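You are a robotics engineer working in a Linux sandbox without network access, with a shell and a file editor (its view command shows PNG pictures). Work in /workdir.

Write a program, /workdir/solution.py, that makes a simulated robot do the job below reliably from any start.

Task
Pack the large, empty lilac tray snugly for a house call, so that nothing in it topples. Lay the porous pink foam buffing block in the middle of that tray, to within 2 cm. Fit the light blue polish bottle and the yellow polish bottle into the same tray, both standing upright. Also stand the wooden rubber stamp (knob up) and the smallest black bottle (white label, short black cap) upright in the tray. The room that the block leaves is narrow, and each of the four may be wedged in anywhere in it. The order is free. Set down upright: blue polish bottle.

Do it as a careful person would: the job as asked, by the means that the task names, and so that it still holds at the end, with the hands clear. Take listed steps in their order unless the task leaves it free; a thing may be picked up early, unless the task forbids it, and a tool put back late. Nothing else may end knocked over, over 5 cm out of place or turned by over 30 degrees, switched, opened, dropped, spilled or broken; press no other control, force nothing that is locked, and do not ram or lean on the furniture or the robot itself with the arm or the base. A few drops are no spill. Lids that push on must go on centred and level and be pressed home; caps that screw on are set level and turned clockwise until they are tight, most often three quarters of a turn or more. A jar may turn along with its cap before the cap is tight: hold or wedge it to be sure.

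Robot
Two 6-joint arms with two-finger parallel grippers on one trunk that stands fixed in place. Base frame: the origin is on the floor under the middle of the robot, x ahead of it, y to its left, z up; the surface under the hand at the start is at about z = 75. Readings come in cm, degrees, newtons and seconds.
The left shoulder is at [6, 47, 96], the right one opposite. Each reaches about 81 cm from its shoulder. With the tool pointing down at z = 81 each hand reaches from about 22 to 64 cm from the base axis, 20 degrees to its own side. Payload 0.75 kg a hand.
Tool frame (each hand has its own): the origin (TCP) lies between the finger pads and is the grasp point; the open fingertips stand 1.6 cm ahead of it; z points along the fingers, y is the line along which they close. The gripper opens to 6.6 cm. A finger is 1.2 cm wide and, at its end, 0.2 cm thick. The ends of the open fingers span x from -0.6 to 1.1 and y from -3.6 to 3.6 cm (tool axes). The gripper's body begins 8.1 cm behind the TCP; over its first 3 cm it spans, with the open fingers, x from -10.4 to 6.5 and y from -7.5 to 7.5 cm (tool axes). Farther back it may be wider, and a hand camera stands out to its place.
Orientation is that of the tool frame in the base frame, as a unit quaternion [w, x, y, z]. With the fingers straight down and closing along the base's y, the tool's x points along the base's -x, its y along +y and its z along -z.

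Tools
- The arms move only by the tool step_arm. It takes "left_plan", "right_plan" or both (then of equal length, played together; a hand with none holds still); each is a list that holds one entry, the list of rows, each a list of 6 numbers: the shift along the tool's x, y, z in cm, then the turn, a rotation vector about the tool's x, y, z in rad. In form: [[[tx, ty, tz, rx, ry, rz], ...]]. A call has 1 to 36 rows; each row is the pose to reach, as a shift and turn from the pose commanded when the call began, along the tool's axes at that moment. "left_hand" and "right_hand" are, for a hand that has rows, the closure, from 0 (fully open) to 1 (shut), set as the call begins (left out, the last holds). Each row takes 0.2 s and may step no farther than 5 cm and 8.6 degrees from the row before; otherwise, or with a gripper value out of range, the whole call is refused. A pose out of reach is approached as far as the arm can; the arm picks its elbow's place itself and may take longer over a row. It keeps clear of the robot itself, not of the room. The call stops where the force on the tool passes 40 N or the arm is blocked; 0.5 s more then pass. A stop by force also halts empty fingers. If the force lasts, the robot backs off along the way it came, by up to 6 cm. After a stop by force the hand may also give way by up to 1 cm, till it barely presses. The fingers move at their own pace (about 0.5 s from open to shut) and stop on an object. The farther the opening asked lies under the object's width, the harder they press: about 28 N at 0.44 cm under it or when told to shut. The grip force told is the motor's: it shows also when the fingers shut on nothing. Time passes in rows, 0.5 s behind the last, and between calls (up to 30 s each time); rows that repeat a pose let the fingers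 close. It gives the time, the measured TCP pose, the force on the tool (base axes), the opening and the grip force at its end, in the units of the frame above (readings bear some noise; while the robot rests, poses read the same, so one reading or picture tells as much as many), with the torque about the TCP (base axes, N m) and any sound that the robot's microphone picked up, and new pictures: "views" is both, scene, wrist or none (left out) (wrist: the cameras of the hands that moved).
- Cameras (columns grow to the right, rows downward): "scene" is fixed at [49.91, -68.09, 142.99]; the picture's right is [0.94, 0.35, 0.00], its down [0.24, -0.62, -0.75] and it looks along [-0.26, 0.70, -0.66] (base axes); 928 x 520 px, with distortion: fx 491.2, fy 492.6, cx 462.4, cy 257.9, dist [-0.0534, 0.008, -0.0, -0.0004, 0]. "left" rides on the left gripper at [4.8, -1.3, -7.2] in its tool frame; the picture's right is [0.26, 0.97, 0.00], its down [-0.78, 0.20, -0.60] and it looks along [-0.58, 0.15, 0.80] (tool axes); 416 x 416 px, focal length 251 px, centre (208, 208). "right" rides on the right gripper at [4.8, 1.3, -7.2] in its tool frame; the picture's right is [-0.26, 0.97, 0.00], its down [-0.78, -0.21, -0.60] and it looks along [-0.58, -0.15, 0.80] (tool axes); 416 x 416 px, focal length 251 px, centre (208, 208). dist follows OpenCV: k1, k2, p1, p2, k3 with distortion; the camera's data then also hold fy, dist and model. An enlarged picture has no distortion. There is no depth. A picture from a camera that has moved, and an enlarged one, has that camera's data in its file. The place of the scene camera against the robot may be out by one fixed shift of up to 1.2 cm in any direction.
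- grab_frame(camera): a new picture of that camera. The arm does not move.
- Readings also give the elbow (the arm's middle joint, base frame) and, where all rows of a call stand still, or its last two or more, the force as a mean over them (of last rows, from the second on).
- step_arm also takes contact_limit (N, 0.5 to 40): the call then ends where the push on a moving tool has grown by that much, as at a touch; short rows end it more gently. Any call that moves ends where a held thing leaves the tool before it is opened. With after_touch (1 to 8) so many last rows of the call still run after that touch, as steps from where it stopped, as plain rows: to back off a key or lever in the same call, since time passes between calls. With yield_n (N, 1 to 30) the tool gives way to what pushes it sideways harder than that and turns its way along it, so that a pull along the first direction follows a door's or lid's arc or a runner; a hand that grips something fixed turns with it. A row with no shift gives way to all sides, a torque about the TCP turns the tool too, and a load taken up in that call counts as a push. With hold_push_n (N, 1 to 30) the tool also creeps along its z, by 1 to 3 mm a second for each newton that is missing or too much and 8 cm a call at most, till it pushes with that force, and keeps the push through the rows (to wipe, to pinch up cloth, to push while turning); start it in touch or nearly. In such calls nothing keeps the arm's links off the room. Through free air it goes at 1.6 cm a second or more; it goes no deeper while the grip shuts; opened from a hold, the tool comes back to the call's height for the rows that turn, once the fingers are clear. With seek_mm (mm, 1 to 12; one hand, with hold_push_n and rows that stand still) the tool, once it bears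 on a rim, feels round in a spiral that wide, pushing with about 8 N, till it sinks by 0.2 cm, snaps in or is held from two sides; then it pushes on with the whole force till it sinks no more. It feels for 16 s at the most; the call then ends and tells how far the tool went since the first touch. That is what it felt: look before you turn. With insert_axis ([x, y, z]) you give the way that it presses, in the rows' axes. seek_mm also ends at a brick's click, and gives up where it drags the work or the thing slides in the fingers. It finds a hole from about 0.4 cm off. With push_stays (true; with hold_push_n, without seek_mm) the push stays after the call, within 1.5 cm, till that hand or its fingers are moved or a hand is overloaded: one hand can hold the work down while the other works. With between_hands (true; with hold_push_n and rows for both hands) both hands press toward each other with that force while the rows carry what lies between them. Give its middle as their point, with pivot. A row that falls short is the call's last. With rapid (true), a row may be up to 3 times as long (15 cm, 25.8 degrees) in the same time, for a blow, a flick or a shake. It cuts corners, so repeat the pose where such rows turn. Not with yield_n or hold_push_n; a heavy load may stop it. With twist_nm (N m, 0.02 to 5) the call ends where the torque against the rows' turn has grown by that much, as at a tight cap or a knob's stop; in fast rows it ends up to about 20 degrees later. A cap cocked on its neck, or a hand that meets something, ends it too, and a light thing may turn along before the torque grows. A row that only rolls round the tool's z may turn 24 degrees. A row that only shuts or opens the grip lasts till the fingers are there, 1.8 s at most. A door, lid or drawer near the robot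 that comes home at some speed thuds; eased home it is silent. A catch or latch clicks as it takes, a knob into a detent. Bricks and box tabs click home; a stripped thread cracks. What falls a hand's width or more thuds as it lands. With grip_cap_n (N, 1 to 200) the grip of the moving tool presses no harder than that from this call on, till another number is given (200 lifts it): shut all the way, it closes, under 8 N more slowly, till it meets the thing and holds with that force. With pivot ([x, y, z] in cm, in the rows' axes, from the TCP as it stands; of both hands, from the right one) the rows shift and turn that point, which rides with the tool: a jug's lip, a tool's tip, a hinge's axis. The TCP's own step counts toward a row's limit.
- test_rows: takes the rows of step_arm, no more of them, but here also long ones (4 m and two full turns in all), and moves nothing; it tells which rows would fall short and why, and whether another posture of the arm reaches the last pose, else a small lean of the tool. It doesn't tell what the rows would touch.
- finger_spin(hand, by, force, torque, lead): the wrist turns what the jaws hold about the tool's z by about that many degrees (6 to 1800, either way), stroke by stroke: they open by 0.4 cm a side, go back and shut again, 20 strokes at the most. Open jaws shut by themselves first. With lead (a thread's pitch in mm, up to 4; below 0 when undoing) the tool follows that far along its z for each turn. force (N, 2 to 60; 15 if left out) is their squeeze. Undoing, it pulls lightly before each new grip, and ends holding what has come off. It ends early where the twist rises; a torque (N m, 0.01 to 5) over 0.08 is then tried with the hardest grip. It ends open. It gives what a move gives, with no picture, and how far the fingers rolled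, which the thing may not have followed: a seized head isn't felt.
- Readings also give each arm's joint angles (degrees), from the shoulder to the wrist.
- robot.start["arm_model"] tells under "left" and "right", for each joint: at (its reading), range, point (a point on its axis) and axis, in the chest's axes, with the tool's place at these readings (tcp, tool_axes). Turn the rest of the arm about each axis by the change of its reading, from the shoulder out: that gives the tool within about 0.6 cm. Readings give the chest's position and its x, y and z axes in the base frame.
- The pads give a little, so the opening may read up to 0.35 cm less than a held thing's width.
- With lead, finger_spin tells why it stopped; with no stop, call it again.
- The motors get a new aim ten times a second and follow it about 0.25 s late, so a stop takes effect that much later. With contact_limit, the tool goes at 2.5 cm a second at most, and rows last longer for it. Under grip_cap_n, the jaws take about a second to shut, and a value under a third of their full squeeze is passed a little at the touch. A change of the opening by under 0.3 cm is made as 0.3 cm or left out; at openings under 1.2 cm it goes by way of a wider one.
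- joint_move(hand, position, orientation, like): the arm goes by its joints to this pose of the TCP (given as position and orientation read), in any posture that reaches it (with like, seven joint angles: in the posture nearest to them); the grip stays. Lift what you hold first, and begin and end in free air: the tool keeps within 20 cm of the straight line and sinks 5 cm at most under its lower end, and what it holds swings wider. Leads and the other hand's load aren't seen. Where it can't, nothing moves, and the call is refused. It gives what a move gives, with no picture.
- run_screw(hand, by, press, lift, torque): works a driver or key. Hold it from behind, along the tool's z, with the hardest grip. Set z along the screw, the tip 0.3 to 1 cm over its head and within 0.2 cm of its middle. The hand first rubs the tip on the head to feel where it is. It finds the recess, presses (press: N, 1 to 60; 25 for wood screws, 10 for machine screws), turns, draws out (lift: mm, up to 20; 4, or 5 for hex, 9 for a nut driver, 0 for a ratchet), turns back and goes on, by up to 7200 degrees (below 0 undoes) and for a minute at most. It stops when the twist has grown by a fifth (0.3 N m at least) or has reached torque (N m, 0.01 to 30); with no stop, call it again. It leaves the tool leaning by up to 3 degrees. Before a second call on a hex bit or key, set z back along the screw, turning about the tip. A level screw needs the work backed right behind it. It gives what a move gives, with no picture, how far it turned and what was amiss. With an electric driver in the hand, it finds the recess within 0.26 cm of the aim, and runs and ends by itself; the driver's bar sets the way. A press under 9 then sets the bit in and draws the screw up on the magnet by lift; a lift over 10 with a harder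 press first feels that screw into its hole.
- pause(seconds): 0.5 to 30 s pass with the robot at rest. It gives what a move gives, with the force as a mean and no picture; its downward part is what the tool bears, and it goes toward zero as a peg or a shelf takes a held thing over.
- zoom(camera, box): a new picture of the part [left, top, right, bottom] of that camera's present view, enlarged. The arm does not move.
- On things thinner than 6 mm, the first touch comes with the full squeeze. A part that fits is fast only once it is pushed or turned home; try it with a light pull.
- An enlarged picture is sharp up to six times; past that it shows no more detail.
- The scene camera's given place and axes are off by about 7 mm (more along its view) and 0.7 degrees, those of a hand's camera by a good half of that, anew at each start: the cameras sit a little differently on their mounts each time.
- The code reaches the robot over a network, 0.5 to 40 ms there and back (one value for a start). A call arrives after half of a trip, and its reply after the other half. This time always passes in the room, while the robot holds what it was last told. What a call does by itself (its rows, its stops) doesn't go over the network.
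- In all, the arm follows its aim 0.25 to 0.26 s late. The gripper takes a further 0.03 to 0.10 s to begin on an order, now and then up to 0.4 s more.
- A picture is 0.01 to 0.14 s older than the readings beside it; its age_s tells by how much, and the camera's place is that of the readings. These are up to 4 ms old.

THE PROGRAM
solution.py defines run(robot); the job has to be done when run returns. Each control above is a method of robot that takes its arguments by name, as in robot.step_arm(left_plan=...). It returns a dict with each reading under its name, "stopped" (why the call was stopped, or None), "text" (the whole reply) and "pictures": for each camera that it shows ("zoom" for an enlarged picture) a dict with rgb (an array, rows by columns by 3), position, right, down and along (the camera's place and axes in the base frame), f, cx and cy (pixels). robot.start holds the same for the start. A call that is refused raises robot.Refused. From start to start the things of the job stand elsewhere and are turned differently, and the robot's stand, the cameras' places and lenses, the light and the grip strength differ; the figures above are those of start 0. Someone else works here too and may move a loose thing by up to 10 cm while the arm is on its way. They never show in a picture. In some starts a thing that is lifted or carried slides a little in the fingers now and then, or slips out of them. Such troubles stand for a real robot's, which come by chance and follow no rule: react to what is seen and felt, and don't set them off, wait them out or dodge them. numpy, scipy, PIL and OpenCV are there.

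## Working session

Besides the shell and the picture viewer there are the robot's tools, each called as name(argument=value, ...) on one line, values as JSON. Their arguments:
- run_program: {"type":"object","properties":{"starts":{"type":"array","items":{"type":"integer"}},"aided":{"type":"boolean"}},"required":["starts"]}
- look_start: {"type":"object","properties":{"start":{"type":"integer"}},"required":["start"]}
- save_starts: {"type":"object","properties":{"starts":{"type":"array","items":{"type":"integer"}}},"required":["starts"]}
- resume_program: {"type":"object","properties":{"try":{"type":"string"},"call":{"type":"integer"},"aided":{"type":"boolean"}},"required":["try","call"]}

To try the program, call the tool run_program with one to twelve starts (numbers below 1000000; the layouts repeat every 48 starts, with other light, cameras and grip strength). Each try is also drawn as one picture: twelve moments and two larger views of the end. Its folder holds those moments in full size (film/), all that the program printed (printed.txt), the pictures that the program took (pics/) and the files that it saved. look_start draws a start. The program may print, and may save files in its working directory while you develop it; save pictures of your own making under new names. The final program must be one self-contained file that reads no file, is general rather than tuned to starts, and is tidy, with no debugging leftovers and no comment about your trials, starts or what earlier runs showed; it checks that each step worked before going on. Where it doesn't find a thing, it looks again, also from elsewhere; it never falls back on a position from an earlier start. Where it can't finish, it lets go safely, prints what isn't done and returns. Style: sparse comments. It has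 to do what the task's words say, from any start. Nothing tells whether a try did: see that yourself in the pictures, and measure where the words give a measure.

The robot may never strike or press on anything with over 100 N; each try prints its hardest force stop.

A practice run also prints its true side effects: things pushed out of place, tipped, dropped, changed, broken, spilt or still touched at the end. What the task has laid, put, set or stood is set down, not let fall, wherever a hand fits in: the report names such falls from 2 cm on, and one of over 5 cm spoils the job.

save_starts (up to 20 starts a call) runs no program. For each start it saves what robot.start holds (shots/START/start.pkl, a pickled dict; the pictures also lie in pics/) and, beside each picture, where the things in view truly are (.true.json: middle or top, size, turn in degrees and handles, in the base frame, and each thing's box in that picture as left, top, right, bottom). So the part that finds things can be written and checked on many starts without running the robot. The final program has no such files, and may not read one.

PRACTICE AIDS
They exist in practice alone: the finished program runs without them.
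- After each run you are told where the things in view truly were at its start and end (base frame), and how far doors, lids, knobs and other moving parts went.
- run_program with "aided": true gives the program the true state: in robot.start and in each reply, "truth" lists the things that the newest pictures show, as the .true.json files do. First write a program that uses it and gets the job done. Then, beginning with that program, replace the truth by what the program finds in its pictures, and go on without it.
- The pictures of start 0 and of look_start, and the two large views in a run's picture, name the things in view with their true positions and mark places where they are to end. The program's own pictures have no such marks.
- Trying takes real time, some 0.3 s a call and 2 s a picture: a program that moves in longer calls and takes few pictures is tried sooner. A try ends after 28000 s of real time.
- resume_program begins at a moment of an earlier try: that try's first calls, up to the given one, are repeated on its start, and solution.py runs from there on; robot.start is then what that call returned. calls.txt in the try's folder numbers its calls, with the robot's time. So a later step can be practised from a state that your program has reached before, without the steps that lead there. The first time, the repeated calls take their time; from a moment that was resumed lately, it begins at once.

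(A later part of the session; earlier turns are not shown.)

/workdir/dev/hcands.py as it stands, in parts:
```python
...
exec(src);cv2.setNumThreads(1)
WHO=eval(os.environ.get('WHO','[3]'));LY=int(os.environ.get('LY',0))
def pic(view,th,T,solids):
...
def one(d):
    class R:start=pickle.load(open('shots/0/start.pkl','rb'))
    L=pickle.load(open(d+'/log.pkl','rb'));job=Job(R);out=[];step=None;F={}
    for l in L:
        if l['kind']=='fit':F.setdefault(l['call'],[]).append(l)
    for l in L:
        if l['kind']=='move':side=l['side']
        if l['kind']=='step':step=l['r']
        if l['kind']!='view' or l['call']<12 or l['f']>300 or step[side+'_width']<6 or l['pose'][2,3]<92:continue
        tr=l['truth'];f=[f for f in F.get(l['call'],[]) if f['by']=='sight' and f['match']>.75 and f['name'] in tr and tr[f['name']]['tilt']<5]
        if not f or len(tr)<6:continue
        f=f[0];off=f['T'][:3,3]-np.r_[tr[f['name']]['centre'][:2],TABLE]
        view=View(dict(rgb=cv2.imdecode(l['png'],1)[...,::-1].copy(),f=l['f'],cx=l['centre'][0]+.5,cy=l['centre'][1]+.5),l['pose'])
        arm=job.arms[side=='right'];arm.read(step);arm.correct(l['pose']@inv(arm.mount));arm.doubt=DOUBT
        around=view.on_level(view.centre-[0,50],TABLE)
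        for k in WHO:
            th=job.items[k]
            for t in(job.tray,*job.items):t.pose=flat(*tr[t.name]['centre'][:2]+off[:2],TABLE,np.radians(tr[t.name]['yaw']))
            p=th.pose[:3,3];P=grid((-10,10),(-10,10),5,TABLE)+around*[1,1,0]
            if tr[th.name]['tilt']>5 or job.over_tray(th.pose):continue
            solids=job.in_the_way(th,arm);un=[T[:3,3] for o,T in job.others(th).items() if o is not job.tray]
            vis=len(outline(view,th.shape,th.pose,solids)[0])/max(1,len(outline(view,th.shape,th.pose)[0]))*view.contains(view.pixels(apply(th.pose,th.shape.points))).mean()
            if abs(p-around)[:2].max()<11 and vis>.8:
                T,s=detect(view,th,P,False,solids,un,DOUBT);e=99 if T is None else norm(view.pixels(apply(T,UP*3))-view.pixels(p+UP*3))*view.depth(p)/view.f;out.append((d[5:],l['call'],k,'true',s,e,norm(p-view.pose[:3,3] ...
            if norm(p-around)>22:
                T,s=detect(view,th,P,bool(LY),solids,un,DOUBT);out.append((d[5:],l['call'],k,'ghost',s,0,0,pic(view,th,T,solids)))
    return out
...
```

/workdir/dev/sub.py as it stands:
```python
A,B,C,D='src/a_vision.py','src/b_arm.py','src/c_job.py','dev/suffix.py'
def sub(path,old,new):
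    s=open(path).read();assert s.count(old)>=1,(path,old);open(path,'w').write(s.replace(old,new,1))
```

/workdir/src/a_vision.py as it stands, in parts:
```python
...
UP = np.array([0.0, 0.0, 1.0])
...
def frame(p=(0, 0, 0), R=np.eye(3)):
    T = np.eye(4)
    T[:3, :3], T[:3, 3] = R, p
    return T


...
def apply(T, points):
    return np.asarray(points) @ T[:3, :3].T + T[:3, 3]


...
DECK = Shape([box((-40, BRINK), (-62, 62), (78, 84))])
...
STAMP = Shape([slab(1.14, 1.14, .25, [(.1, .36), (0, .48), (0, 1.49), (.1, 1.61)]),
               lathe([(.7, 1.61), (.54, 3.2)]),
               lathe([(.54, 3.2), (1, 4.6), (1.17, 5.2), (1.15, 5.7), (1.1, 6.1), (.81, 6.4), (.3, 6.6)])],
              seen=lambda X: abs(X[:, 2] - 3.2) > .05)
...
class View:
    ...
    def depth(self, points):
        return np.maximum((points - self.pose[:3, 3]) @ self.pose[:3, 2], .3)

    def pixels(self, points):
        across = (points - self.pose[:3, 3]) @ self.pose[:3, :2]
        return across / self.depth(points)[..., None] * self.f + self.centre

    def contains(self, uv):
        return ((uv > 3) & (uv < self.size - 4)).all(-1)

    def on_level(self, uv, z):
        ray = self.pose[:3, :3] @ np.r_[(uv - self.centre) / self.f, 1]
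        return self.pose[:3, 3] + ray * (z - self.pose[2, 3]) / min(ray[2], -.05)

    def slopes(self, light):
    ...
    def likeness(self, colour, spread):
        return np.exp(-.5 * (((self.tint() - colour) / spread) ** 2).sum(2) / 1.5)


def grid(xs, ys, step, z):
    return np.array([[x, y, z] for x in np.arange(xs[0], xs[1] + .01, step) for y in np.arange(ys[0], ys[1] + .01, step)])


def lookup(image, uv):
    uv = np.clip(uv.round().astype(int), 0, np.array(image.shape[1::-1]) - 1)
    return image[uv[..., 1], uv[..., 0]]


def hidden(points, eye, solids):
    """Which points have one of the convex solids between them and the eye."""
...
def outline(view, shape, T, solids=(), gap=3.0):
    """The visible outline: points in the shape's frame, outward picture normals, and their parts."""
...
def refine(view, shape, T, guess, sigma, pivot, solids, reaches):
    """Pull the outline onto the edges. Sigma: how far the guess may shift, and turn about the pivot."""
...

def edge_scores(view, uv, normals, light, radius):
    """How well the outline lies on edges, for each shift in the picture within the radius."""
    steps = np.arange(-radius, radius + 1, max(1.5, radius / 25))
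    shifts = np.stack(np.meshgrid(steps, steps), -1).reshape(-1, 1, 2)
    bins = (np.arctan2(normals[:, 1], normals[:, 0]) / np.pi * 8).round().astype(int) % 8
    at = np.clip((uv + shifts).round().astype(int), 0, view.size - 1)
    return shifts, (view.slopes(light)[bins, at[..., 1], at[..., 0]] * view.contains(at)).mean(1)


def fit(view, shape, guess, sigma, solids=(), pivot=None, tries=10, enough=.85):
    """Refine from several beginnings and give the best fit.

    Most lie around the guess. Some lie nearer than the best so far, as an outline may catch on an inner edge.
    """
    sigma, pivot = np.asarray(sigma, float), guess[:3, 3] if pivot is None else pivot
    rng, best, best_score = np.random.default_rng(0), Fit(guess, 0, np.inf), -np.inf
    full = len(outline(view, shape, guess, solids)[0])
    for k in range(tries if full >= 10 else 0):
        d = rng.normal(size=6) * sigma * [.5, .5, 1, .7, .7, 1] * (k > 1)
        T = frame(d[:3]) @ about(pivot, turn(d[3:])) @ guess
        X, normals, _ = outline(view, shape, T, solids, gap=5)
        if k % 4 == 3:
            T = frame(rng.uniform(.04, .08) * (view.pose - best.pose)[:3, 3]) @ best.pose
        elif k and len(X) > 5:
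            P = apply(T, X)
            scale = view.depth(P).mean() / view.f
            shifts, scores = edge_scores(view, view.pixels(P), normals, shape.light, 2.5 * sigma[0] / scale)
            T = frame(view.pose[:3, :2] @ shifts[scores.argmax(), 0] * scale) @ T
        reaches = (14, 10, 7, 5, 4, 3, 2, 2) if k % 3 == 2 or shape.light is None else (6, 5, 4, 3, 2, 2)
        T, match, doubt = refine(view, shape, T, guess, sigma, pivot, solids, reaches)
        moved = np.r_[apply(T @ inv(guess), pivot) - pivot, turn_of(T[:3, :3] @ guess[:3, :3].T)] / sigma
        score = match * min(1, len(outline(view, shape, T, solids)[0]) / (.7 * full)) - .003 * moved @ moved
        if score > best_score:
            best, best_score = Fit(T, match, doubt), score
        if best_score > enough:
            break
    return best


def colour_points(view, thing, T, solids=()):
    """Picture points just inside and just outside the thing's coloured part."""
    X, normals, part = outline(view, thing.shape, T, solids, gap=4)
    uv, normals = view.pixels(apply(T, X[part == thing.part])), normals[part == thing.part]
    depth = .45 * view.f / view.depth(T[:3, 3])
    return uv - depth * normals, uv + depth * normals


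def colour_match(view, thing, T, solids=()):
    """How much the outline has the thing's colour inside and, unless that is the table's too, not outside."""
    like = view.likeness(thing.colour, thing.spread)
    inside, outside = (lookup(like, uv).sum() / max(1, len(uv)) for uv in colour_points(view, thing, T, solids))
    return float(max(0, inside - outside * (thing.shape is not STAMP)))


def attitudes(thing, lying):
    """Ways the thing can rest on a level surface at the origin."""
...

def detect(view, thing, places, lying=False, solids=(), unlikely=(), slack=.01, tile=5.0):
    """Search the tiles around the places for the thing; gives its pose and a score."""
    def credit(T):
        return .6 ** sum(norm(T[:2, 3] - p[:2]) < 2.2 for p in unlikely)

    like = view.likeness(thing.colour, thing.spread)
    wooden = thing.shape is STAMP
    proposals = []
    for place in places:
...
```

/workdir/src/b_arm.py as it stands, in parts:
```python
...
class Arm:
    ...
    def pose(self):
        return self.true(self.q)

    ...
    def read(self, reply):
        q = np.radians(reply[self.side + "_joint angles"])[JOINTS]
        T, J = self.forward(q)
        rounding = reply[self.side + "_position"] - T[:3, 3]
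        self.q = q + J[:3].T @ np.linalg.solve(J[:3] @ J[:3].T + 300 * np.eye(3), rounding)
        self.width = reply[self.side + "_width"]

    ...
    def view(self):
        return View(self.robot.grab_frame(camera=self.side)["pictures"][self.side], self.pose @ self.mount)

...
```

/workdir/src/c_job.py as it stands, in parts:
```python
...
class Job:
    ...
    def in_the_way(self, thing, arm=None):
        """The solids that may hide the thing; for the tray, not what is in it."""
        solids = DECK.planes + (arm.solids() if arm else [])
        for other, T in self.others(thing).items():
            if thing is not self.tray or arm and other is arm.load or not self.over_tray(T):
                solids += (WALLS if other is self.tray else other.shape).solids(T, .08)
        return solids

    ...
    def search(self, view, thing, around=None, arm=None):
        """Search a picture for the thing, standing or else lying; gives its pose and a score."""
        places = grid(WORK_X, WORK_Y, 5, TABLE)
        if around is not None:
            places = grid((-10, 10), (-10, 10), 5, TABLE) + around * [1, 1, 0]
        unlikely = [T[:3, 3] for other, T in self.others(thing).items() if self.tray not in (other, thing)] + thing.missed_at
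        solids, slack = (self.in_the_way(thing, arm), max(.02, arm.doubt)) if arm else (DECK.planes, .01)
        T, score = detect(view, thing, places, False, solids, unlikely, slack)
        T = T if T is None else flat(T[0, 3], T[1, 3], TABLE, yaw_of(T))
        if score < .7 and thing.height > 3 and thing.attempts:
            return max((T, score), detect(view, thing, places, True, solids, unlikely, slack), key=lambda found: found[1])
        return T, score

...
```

View /tmp/a.png

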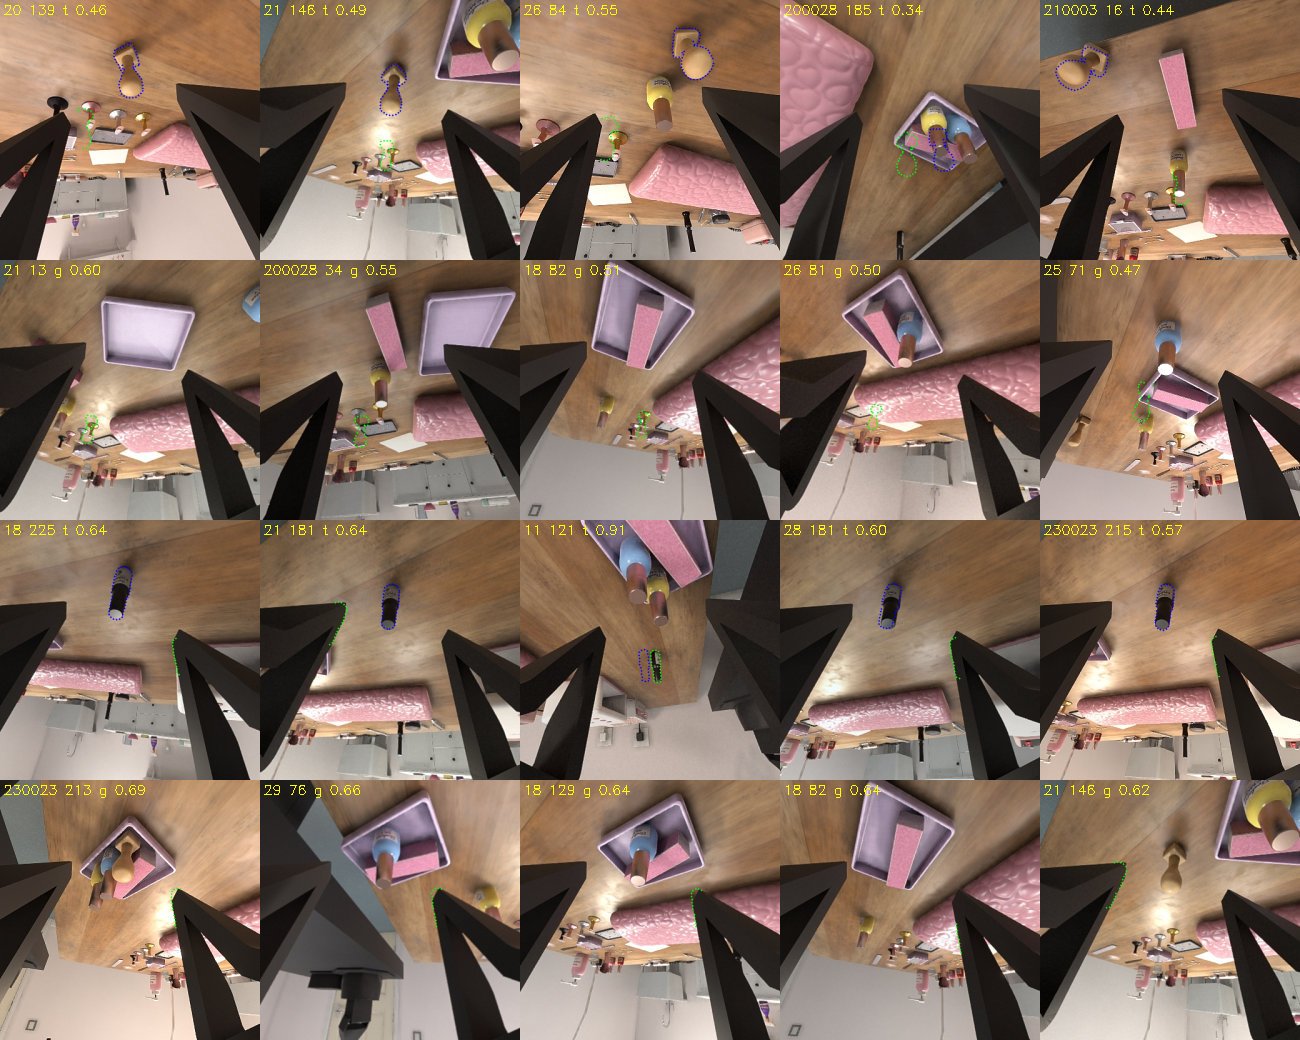

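```bash
cd /workdir; export OMP_NUM_THREADS=1; cp -r src src_019; cat > /tmp/e.py <<'EOF'
exec(open('dev/sub.py').read())
s=open(A).read() if isinstance(A,str) and A.endswith('.py') else None
i=s.index('def detect(')
s=s[:i]+'''def proposals(view, thing, places, lying, clear, tile=5.0):
    """Poses near the places at which edges and colours suggest the thing, the likeliest first."""
    like = view.likeness(thing.colour, thing.spread) * clear
    slopes = view.slopes(thing.shape.light)
    slopes = (slopes - .7 * np.roll(slopes, 4, axis=0)) * clear
    found = []
    for place in places:
        middle = place + UP * (1 if lying else thing.height / 2)
        centre, scale = view.pixels(middle), view.f / view.depth(middle)
        near = lookup(like, centre + grid((-5, 5), (-5, 5), .5, 0)[:, :2] * scale)
        if not view.contains(centre) or (near > .3).sum() < 3:
            continue
        for attitude in attitudes(thing, lying):
            T = frame(place) @ attitude
            X, normals, _ = outline(view, thing.shape, T, gap=max(2, scale / 2.5))
            inside, outside = colour_points(view, thing, T)
            if len(X) < 10 or len(inside) < 4:
                continue
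            shifts, scores = edge_scores(view, slopes, view.pixels(apply(T, X)), normals, .65 * tile * scale)
            scores += .5 * lookup(like, inside[::2] + shifts).mean(1)
            scores -= .5 * lookup(like, outside[::2] + shifts).mean(1) * (thing.shape is not STAMP)
            moves = view.on_level(centre + shifts[:, 0], middle[2]) - middle
            scores -= abs(moves).max(1) > .7 * tile
            found.append((scores.max(), frame(moves[scores.argmax()]) @ T))
    return [T for _, T in sorted(found, key=lambda option: -option[0])]


def detect(view, thing, places, lying=False, solids=(), unlikely=(), slack=.01):
    """Search the tiles around the places for the thing; gives its pose and a score."""
    clear = 1 - .5 * view.covered(solids)
    best, tried = (None, 0.0), []
    for T in proposals(view, thing, places, lying, clear):
        if sum(norm((T - other)[:3, 3]) < 3 for other in tried) >= 3:
            continue
        tried.append(T)
        sigma = [1, 1, 20 * slack, slack, slack, .3]
        T, match, _ = refine(view, thing.shape, T, T, sigma, T[:3, 3], solids, (5, 4, 3, 3, 2, 2))
        shown = lookup(clear, view.pixels(apply(T, outline(view, thing.shape, T, solids)[0])))
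        share = len(shown) / max(1, len(outline(view, thing.shape, T)[0]))
        score = (match * min(1, share / .6) * min(1, colour_match(view, thing, T, solids) / .3)
                 * shown.sum() / max(1, len(shown)) * .6 ** sum(norm(T[:2, 3] - p[:2]) < 2.2 for p in unlikely))
        best = max(best, (T, score), key=lambda option: option[1])
        if len(tried) == 24:
            break
    return best
'''
open(A,'w').write(s)
sub(A,'''        ray = self.pose[:3, :3] @ np.r_[(uv - self.centre) / self.f, 1]
        return self.pose[:3, 3] + ray * (z - self.pose[2, 3]) / min(ray[2], -.05)
''','''        rays = self.rays(uv)
        return self.pose[:3, 3] + rays * (z - self.pose[2, 3]) / np.minimum(rays[..., 2:], -.05)

    def covered(self, solids):
        """The pixels that show one of the solids or lie next to one."""
        uv = np.dstack(np.meshgrid(*(np.arange(1.5, side, 4) for side in self.size)))
        mask = hidden(self.pose[:3, 3] + 150 * self.rays(uv.reshape(-1, 2)), self.pose[:3, 3], solids)
        mask = cv2.resize(mask.reshape(uv.shape[:2]).astype(np.float32), self.rgb.shape[1::-1])
        return cv2.dilate(mask, np.ones((7, 7)))
''')
sub(A,'''    def on_level(self''','''    def rays(self, uv):
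        return (uv - self.centre) / self.f @ self.pose[:3, :2].T + self.pose[:3, 2]

    def on_level(self''')
sub(A,'def edge_scores(view, uv, normals, light, radius):','def edge_scores(view, slopes, uv, normals, radius):')
sub(A,'(view.slopes(light)[bins, at','(slopes[bins, at')
sub(A,'edge_scores(view, view.pixels(P), normals, shape.light, 2.5 * sigma[0] / scale)','edge_scores(view, view.slopes(shape.light), view.pixels(P), normals, 2.5 * sigma[0] / scale)')
sub(C,'''        solids, slack = (self.in_the_way(thing, arm), max(.02, arm.doubt)) if arm else (DECK.planes, .01)
''','''        solids, slack = self.in_the_way(thing, arm), max(.02, arm.doubt) if arm else .01
''')
EOF
cat dev/sub.py; python3 /tmp/e.py && time WHO=[3,4] timeout 570 python3 dev/hcands.py 015,018,019
```

```text
A,B,C,D='src/a_vision.py','src/b_arm.py','src/c_job.py','dev/suffix.py'
def sub(path,old,new):
    s=open(path).read();assert s.count(old)>=1,(path,old);open(path,'w').write(s.replace(old,new,1))
3 true 25 [0.51 0.6  0.65 0.72 0.73 0.74 0.74 0.74 0.75 0.78] 0.79 missed [('015_start20', 139, 0.45), ('018_start24', 15, 0.33), ('018_start26', 84, 0.39), ('019_start200028', 185, 0.29), ('019_start210003', 16, 0.43), ('019_start230023', 16, 0.34)] 
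  ghost 120 [0.42 0.42 0.43 0.43 0.44 0.46 0.48 0.55] 0.3
4 true 22 [0.4  0.52 0.56 0.64 0.77 0.83 0.84 0.84 0.84 0.85] 0.86 missed [('018_start11', 121, 0.9), ('018_start28', 181, 0.58), ('019_start230023', 215, 0.49)] 
  ghost 146 [0.56 0.57 0.58 0.59 0.6  0.6  0.61 1.  ] 0.26
real	3m6.442s
user	5m53.511s
sys	0m5.949s
```

View /tmp/a.png

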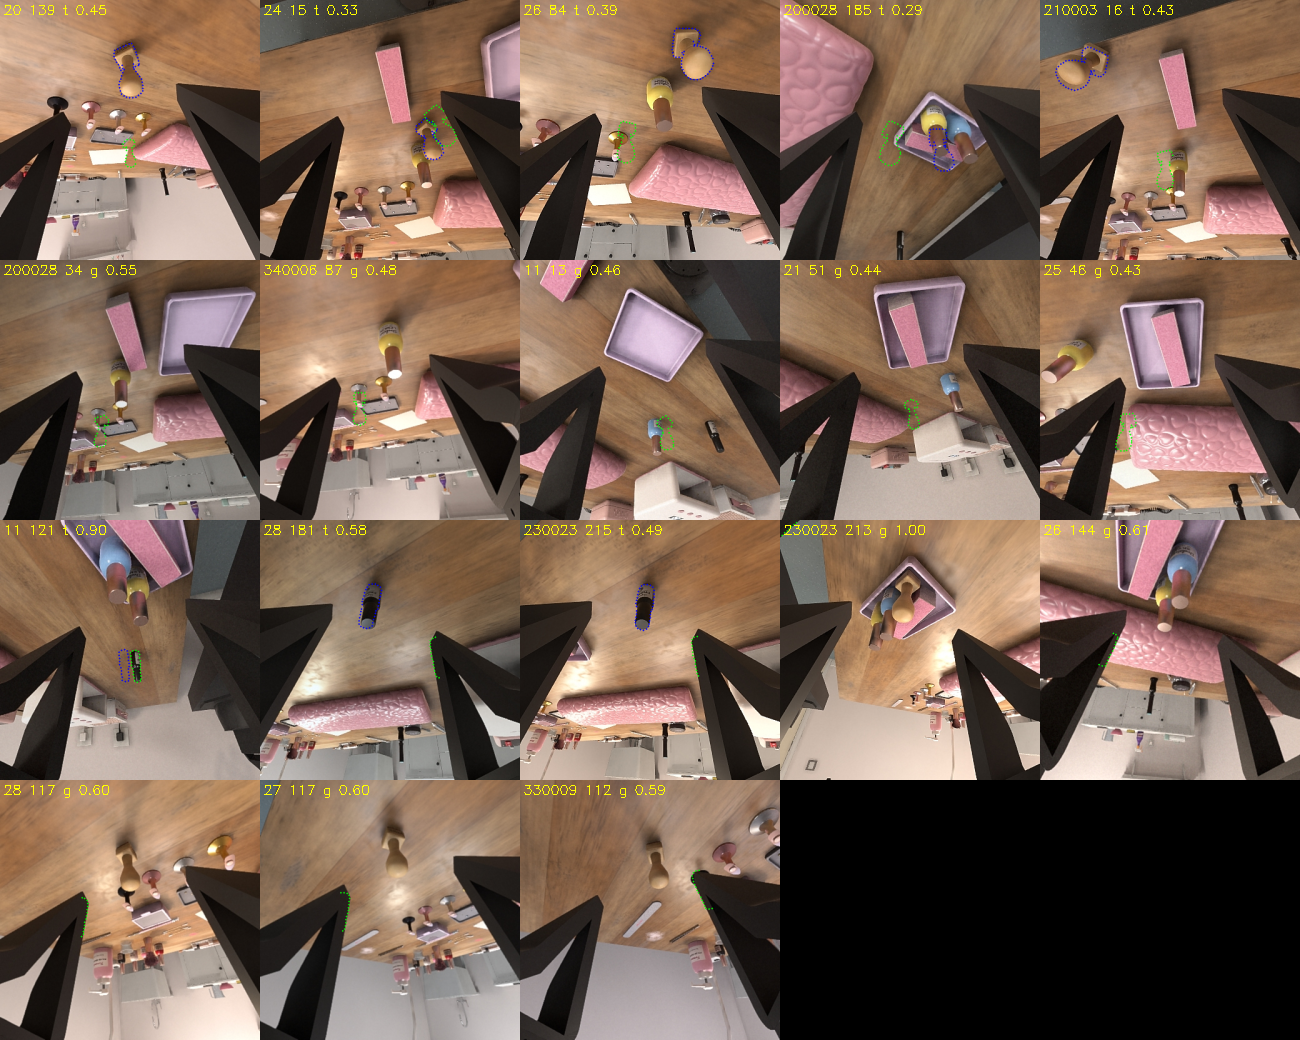

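```bash
cd /workdir; export OMP_NUM_THREADS=1; python3 - <<'EOF'
s=open('dev/hcands.py').read()
s=s.replace("arm=job.arms[side=='right'];arm.read(step);","arm=job.arms[side=='right'];arm.mount=M.get(side,arm.mount);arm.read(step);")
s=s.replace("""    for l in L:
        if l['kind']=='fit':F""","""    M={}
    for l in L:
        if l['kind']=='move':side=l['side']
        if l['kind']=='fit' and l['by']=='sight_load':M[side]=l['pose']
        if l['kind']=='fit':F""")
s=s.replace("        tr=l['truth'];","        if DBG and l['call']!=DBG:continue\n        tr=l['truth'];")
s=s.replace("WHO=eval","DBG=int(os.environ.get('DBG',0));WHO=eval")
s=s.replace("            if abs(p-around)","""            if DBG:
                print(p,around,view.pose[:3,3]);pr=proposals(view,th,P,False,1-.5*view.covered(solids))
                for i,T in enumerate(pr):
                    if norm((T-th.pose)[:3,3])<4:
                        r=refine(view,th.shape,T,T,[1,1,1.2,.06,.06,.3],T[:3,3],solids,(5,4,3,3,2,2));print(i,(T-th.pose)[:3,3].round(1),round(r.match,2),(r.pose-th.pose)[:3,3].round(1),round(colour_match(view,th,r.pose,solids),2))
                r=fit(view,th.shape,th.pose,[1,1,.7,.06,.06,.2],solids);print('fit',r.match,(r.pose-th.pose)[:3,3],colour_match(view,th,r.pose,solids));return []
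            if abs(p-around)""")
s=s.replace("    for k in WHO:\n        t=[","    if DBG:sys.exit()\n    for k in WHO:\n        t=[")
open('dev/hcands.py','w').write(s)
EOF
DBG=139 python3 dev/hcands.py 015_start20;DBG=84 python3 dev/hcands.py 018_start26; DBG=16 python3 dev/hcands.py 019_start210003; DBG=181 WHO=[4] python3 dev/hcands.py 018_start28
```

```text
[ 38.28 -30.24  75.  ] [ 45.03 -26.12  75.  ] [ 29.06 -36.81  92.33]
1 [-0.1  2.3  0. ] 0.3 [-0.4  2.1  0.4] 0.77
2 [-0.7 -2.9  0. ] 0.23 [-0.8 -3.   0.2] 0.83
3 [-0.1  2.2  0. ] 0.33 [ 0.4  2.3 -0.1] 0.76
4 [-0.6 -2.6  0. ] 0.27 [-0.5 -2.4 -0.1] 0.82
6 [-0.5 -2.5  0. ] 0.23 [-0.4 -2.5 -0.1] 0.83
7 [-0.7 -2.9  0. ] 0.18 [-0.8 -2.9  0.1] 0.83
9 [-0.9 -2.6  0. ] 0.26 [-0.8 -2.4 -0.3] 0.8
11 [-2.   1.2  0. ] 0.31 [-1.8  1.2 -0.3] 0.81
13 [-1.1 -2.6  0. ] 0.21 [-1.1 -2.6 -0.1] 0.83
14 [-0.1  2.2  0. ] 0.31 [-0.2  2.1  0.3] 0.76
15 [-1.1 -2.6  0. ] 0.22 [-1.2 -2.6 -0.2] 0.83
16 [-0.2 -2.9  0. ] 0.14 [ 0.1 -2.8 -0.2] 0.83
17 [-0.7 -2.9  0. ] 0.23 [-0.8 -2.9  0.1] 0.82
19 [-1.9  1.1  0. ] 0.27 [-1.7  1.2 -0.3] 0.8
20 [-0.2 -3.1  0. ] 0.15 [-0.2 -3.2  0. ] 0.82
22 [-0.4  1.9  0. ] 0.28 [-0.2  2.1 -0.3] 0.74
23 [-2.   1.2  0. ] 0.26 [-1.9  1.4 -0.4] 0.81
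25 [-0.2 -2.9  0. ] 0.15 [-0.1 -2.8 -0. ] 0.83
26 [-0.2 -2.9  0. ] 0.18 [ 0.1 -2.8 -0.3] 0.83
27 [-0.5  2.2  0. ] 0.24 [-0.2  2.4 -0.3] 0.76
30 [ 0.3 -3.   0. ] 0.15 [ 0.  -3.   0.5] 0.83
32 [ 1.7 -2.5  0. ] 0.14 [ 1.3 -2.6  0.5] 0.78
33 [-0.8 -3.5  0. ] 0.15 [-0.8 -3.5  0. ] 0.83
35 [-0.3 -3.5  0. ] 0.12 [-0.3 -3.6 -0.2] 0.81
fit 0.8590801521294789 [ 0.03  0.03 -0.48] 0.372071772813797
[ 34.6  -21.64  75.  ] [ 42.56 -22.76  75.  ] [ 30.62 -27.49  92.75]
0 [-0.1  0.4  0. ] 0.29 [-0.2  0.1  0.6] 0.6
1 [-0.1  0.4  0. ] 0.38 [-0.1  0.3  0.3] 0.63
2 [-0.1  0.4  0. ] 0.27 [-0.1  0.5 -0.2] 0.62
3 [-0.1  0.3  0. ] 0.37 [ 0.1  0.4 -0.5] 0.72
4 [3.7 0.8 0. ] 0.29 [3.7 0.5 0.1] 0.81
5 [3.7 0.8 0. ] 0.27 [ 4.   0.9 -0.1] 0.81
14 [3.8 0.9 0. ] 0.29 [3.9 0.7 0.2] 0.8
21 [-0.6 -1.1  0. ] 0.24 [-0.6 -1.1  0. ] 0.62
24 [-0.6 -1.1  0. ] 0.24 [-0.5 -1.1  0. ] 0.61
29 [-0.6 -1.1  0. ] 0.23 [-0.6 -1.1  0.2] 0.65
32 [-0.6 -1.1  0. ] 0.23 [-0.6 -1.1  0.2] 0.65
56 [-1.3  0.6  0. ] 0.15 [-1.2  0.6 -0.1] 0.47
57 [-1.2  0.7  0. ] 0.17 [-1.2  0.6  0.1] 0.48
58 [-1.4  0.5  0. ] 0.15 [-1.3  0.6 -0.1] 0.46
59 [-1.   1.4  0. ] 0.11 [-1.   1.3  0.1] 0.41
fit 0.8087069627497394 [-0.02  0.16  0.24] 0.6289618611335754
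[ 27.04 -23.21  75.  ] [ 33.98 -16.68  75.  ] [ 25.38 -13.77  94.19]
0 [ 0.5 -3.3  0. ] 0.35 [ 0.2 -3.5 -0.4] 0.82
1 [-0.4 -0.6  0. ] 0.24 [-0.5 -0.6  0.3] 0.8
2 [-0.4 -0.6  0. ] 0.27 [-0.5 -0.6  0.2] 0.8
3 [ 1.8 -1.2  0. ] 0.21 [ 1.8 -1.2 -0.1] 0.9
4 [-0.4 -0.6  0. ] 0.29 [-0.4 -0.6  0.2] 0.78
5 [-0.4 -0.6  0. ] 0.24 [-0.5 -0.6  0.3] 0.8
6 [-0.1  0.7  0. ] 0.33 [-0.1  0.5  0. ] 0.65
7 [-0.1  0.7  0. ] 0.32 [-0.1  0.5 -0.1] 0.66
8 [1.9 0.1 0. ] 0.18 [2.  0.1 0.1] 0.9
17 [-0.1  0.7  0. ] 0.26 [-0.1  0.8  0.4] 0.66
21 [-0.1  0.7  0. ] 0.29 [-0.1  1.   0.3] 0.65
22 [-0.1  0.7  0. ] 0.29 [-0.1  0.9  0.3] 0.66
fit 0.828985010701698 [-0.35  0.21 -0.19] 0.561251699924469
[32.4  26.72 75.  ] [37.24 26.44 75.  ] [24.95 34.41 94.11]
0 [-0.7  0.9  0. ] 0.43 [-0.7  0.8  0.1] 0.44
1 [ 1.4 -0.8  0. ] 0.46 [ 1.5 -1.3 -0.4] 0.01
4 [-1.5  1.7  0. ] 0.37 [-2.   1.9  0.8] 0.31
5 [ 1.9 -1.8  0. ] 0.43 [ 1.9 -1.7 -0. ] 0.0
13 [-1.7 -1.4  0. ] 0.19 [-1.7 -1.   0.3] 0.0
fit 0.9024021490429156 [-0.01  0.01  0.27] 0.24335390329360962
```

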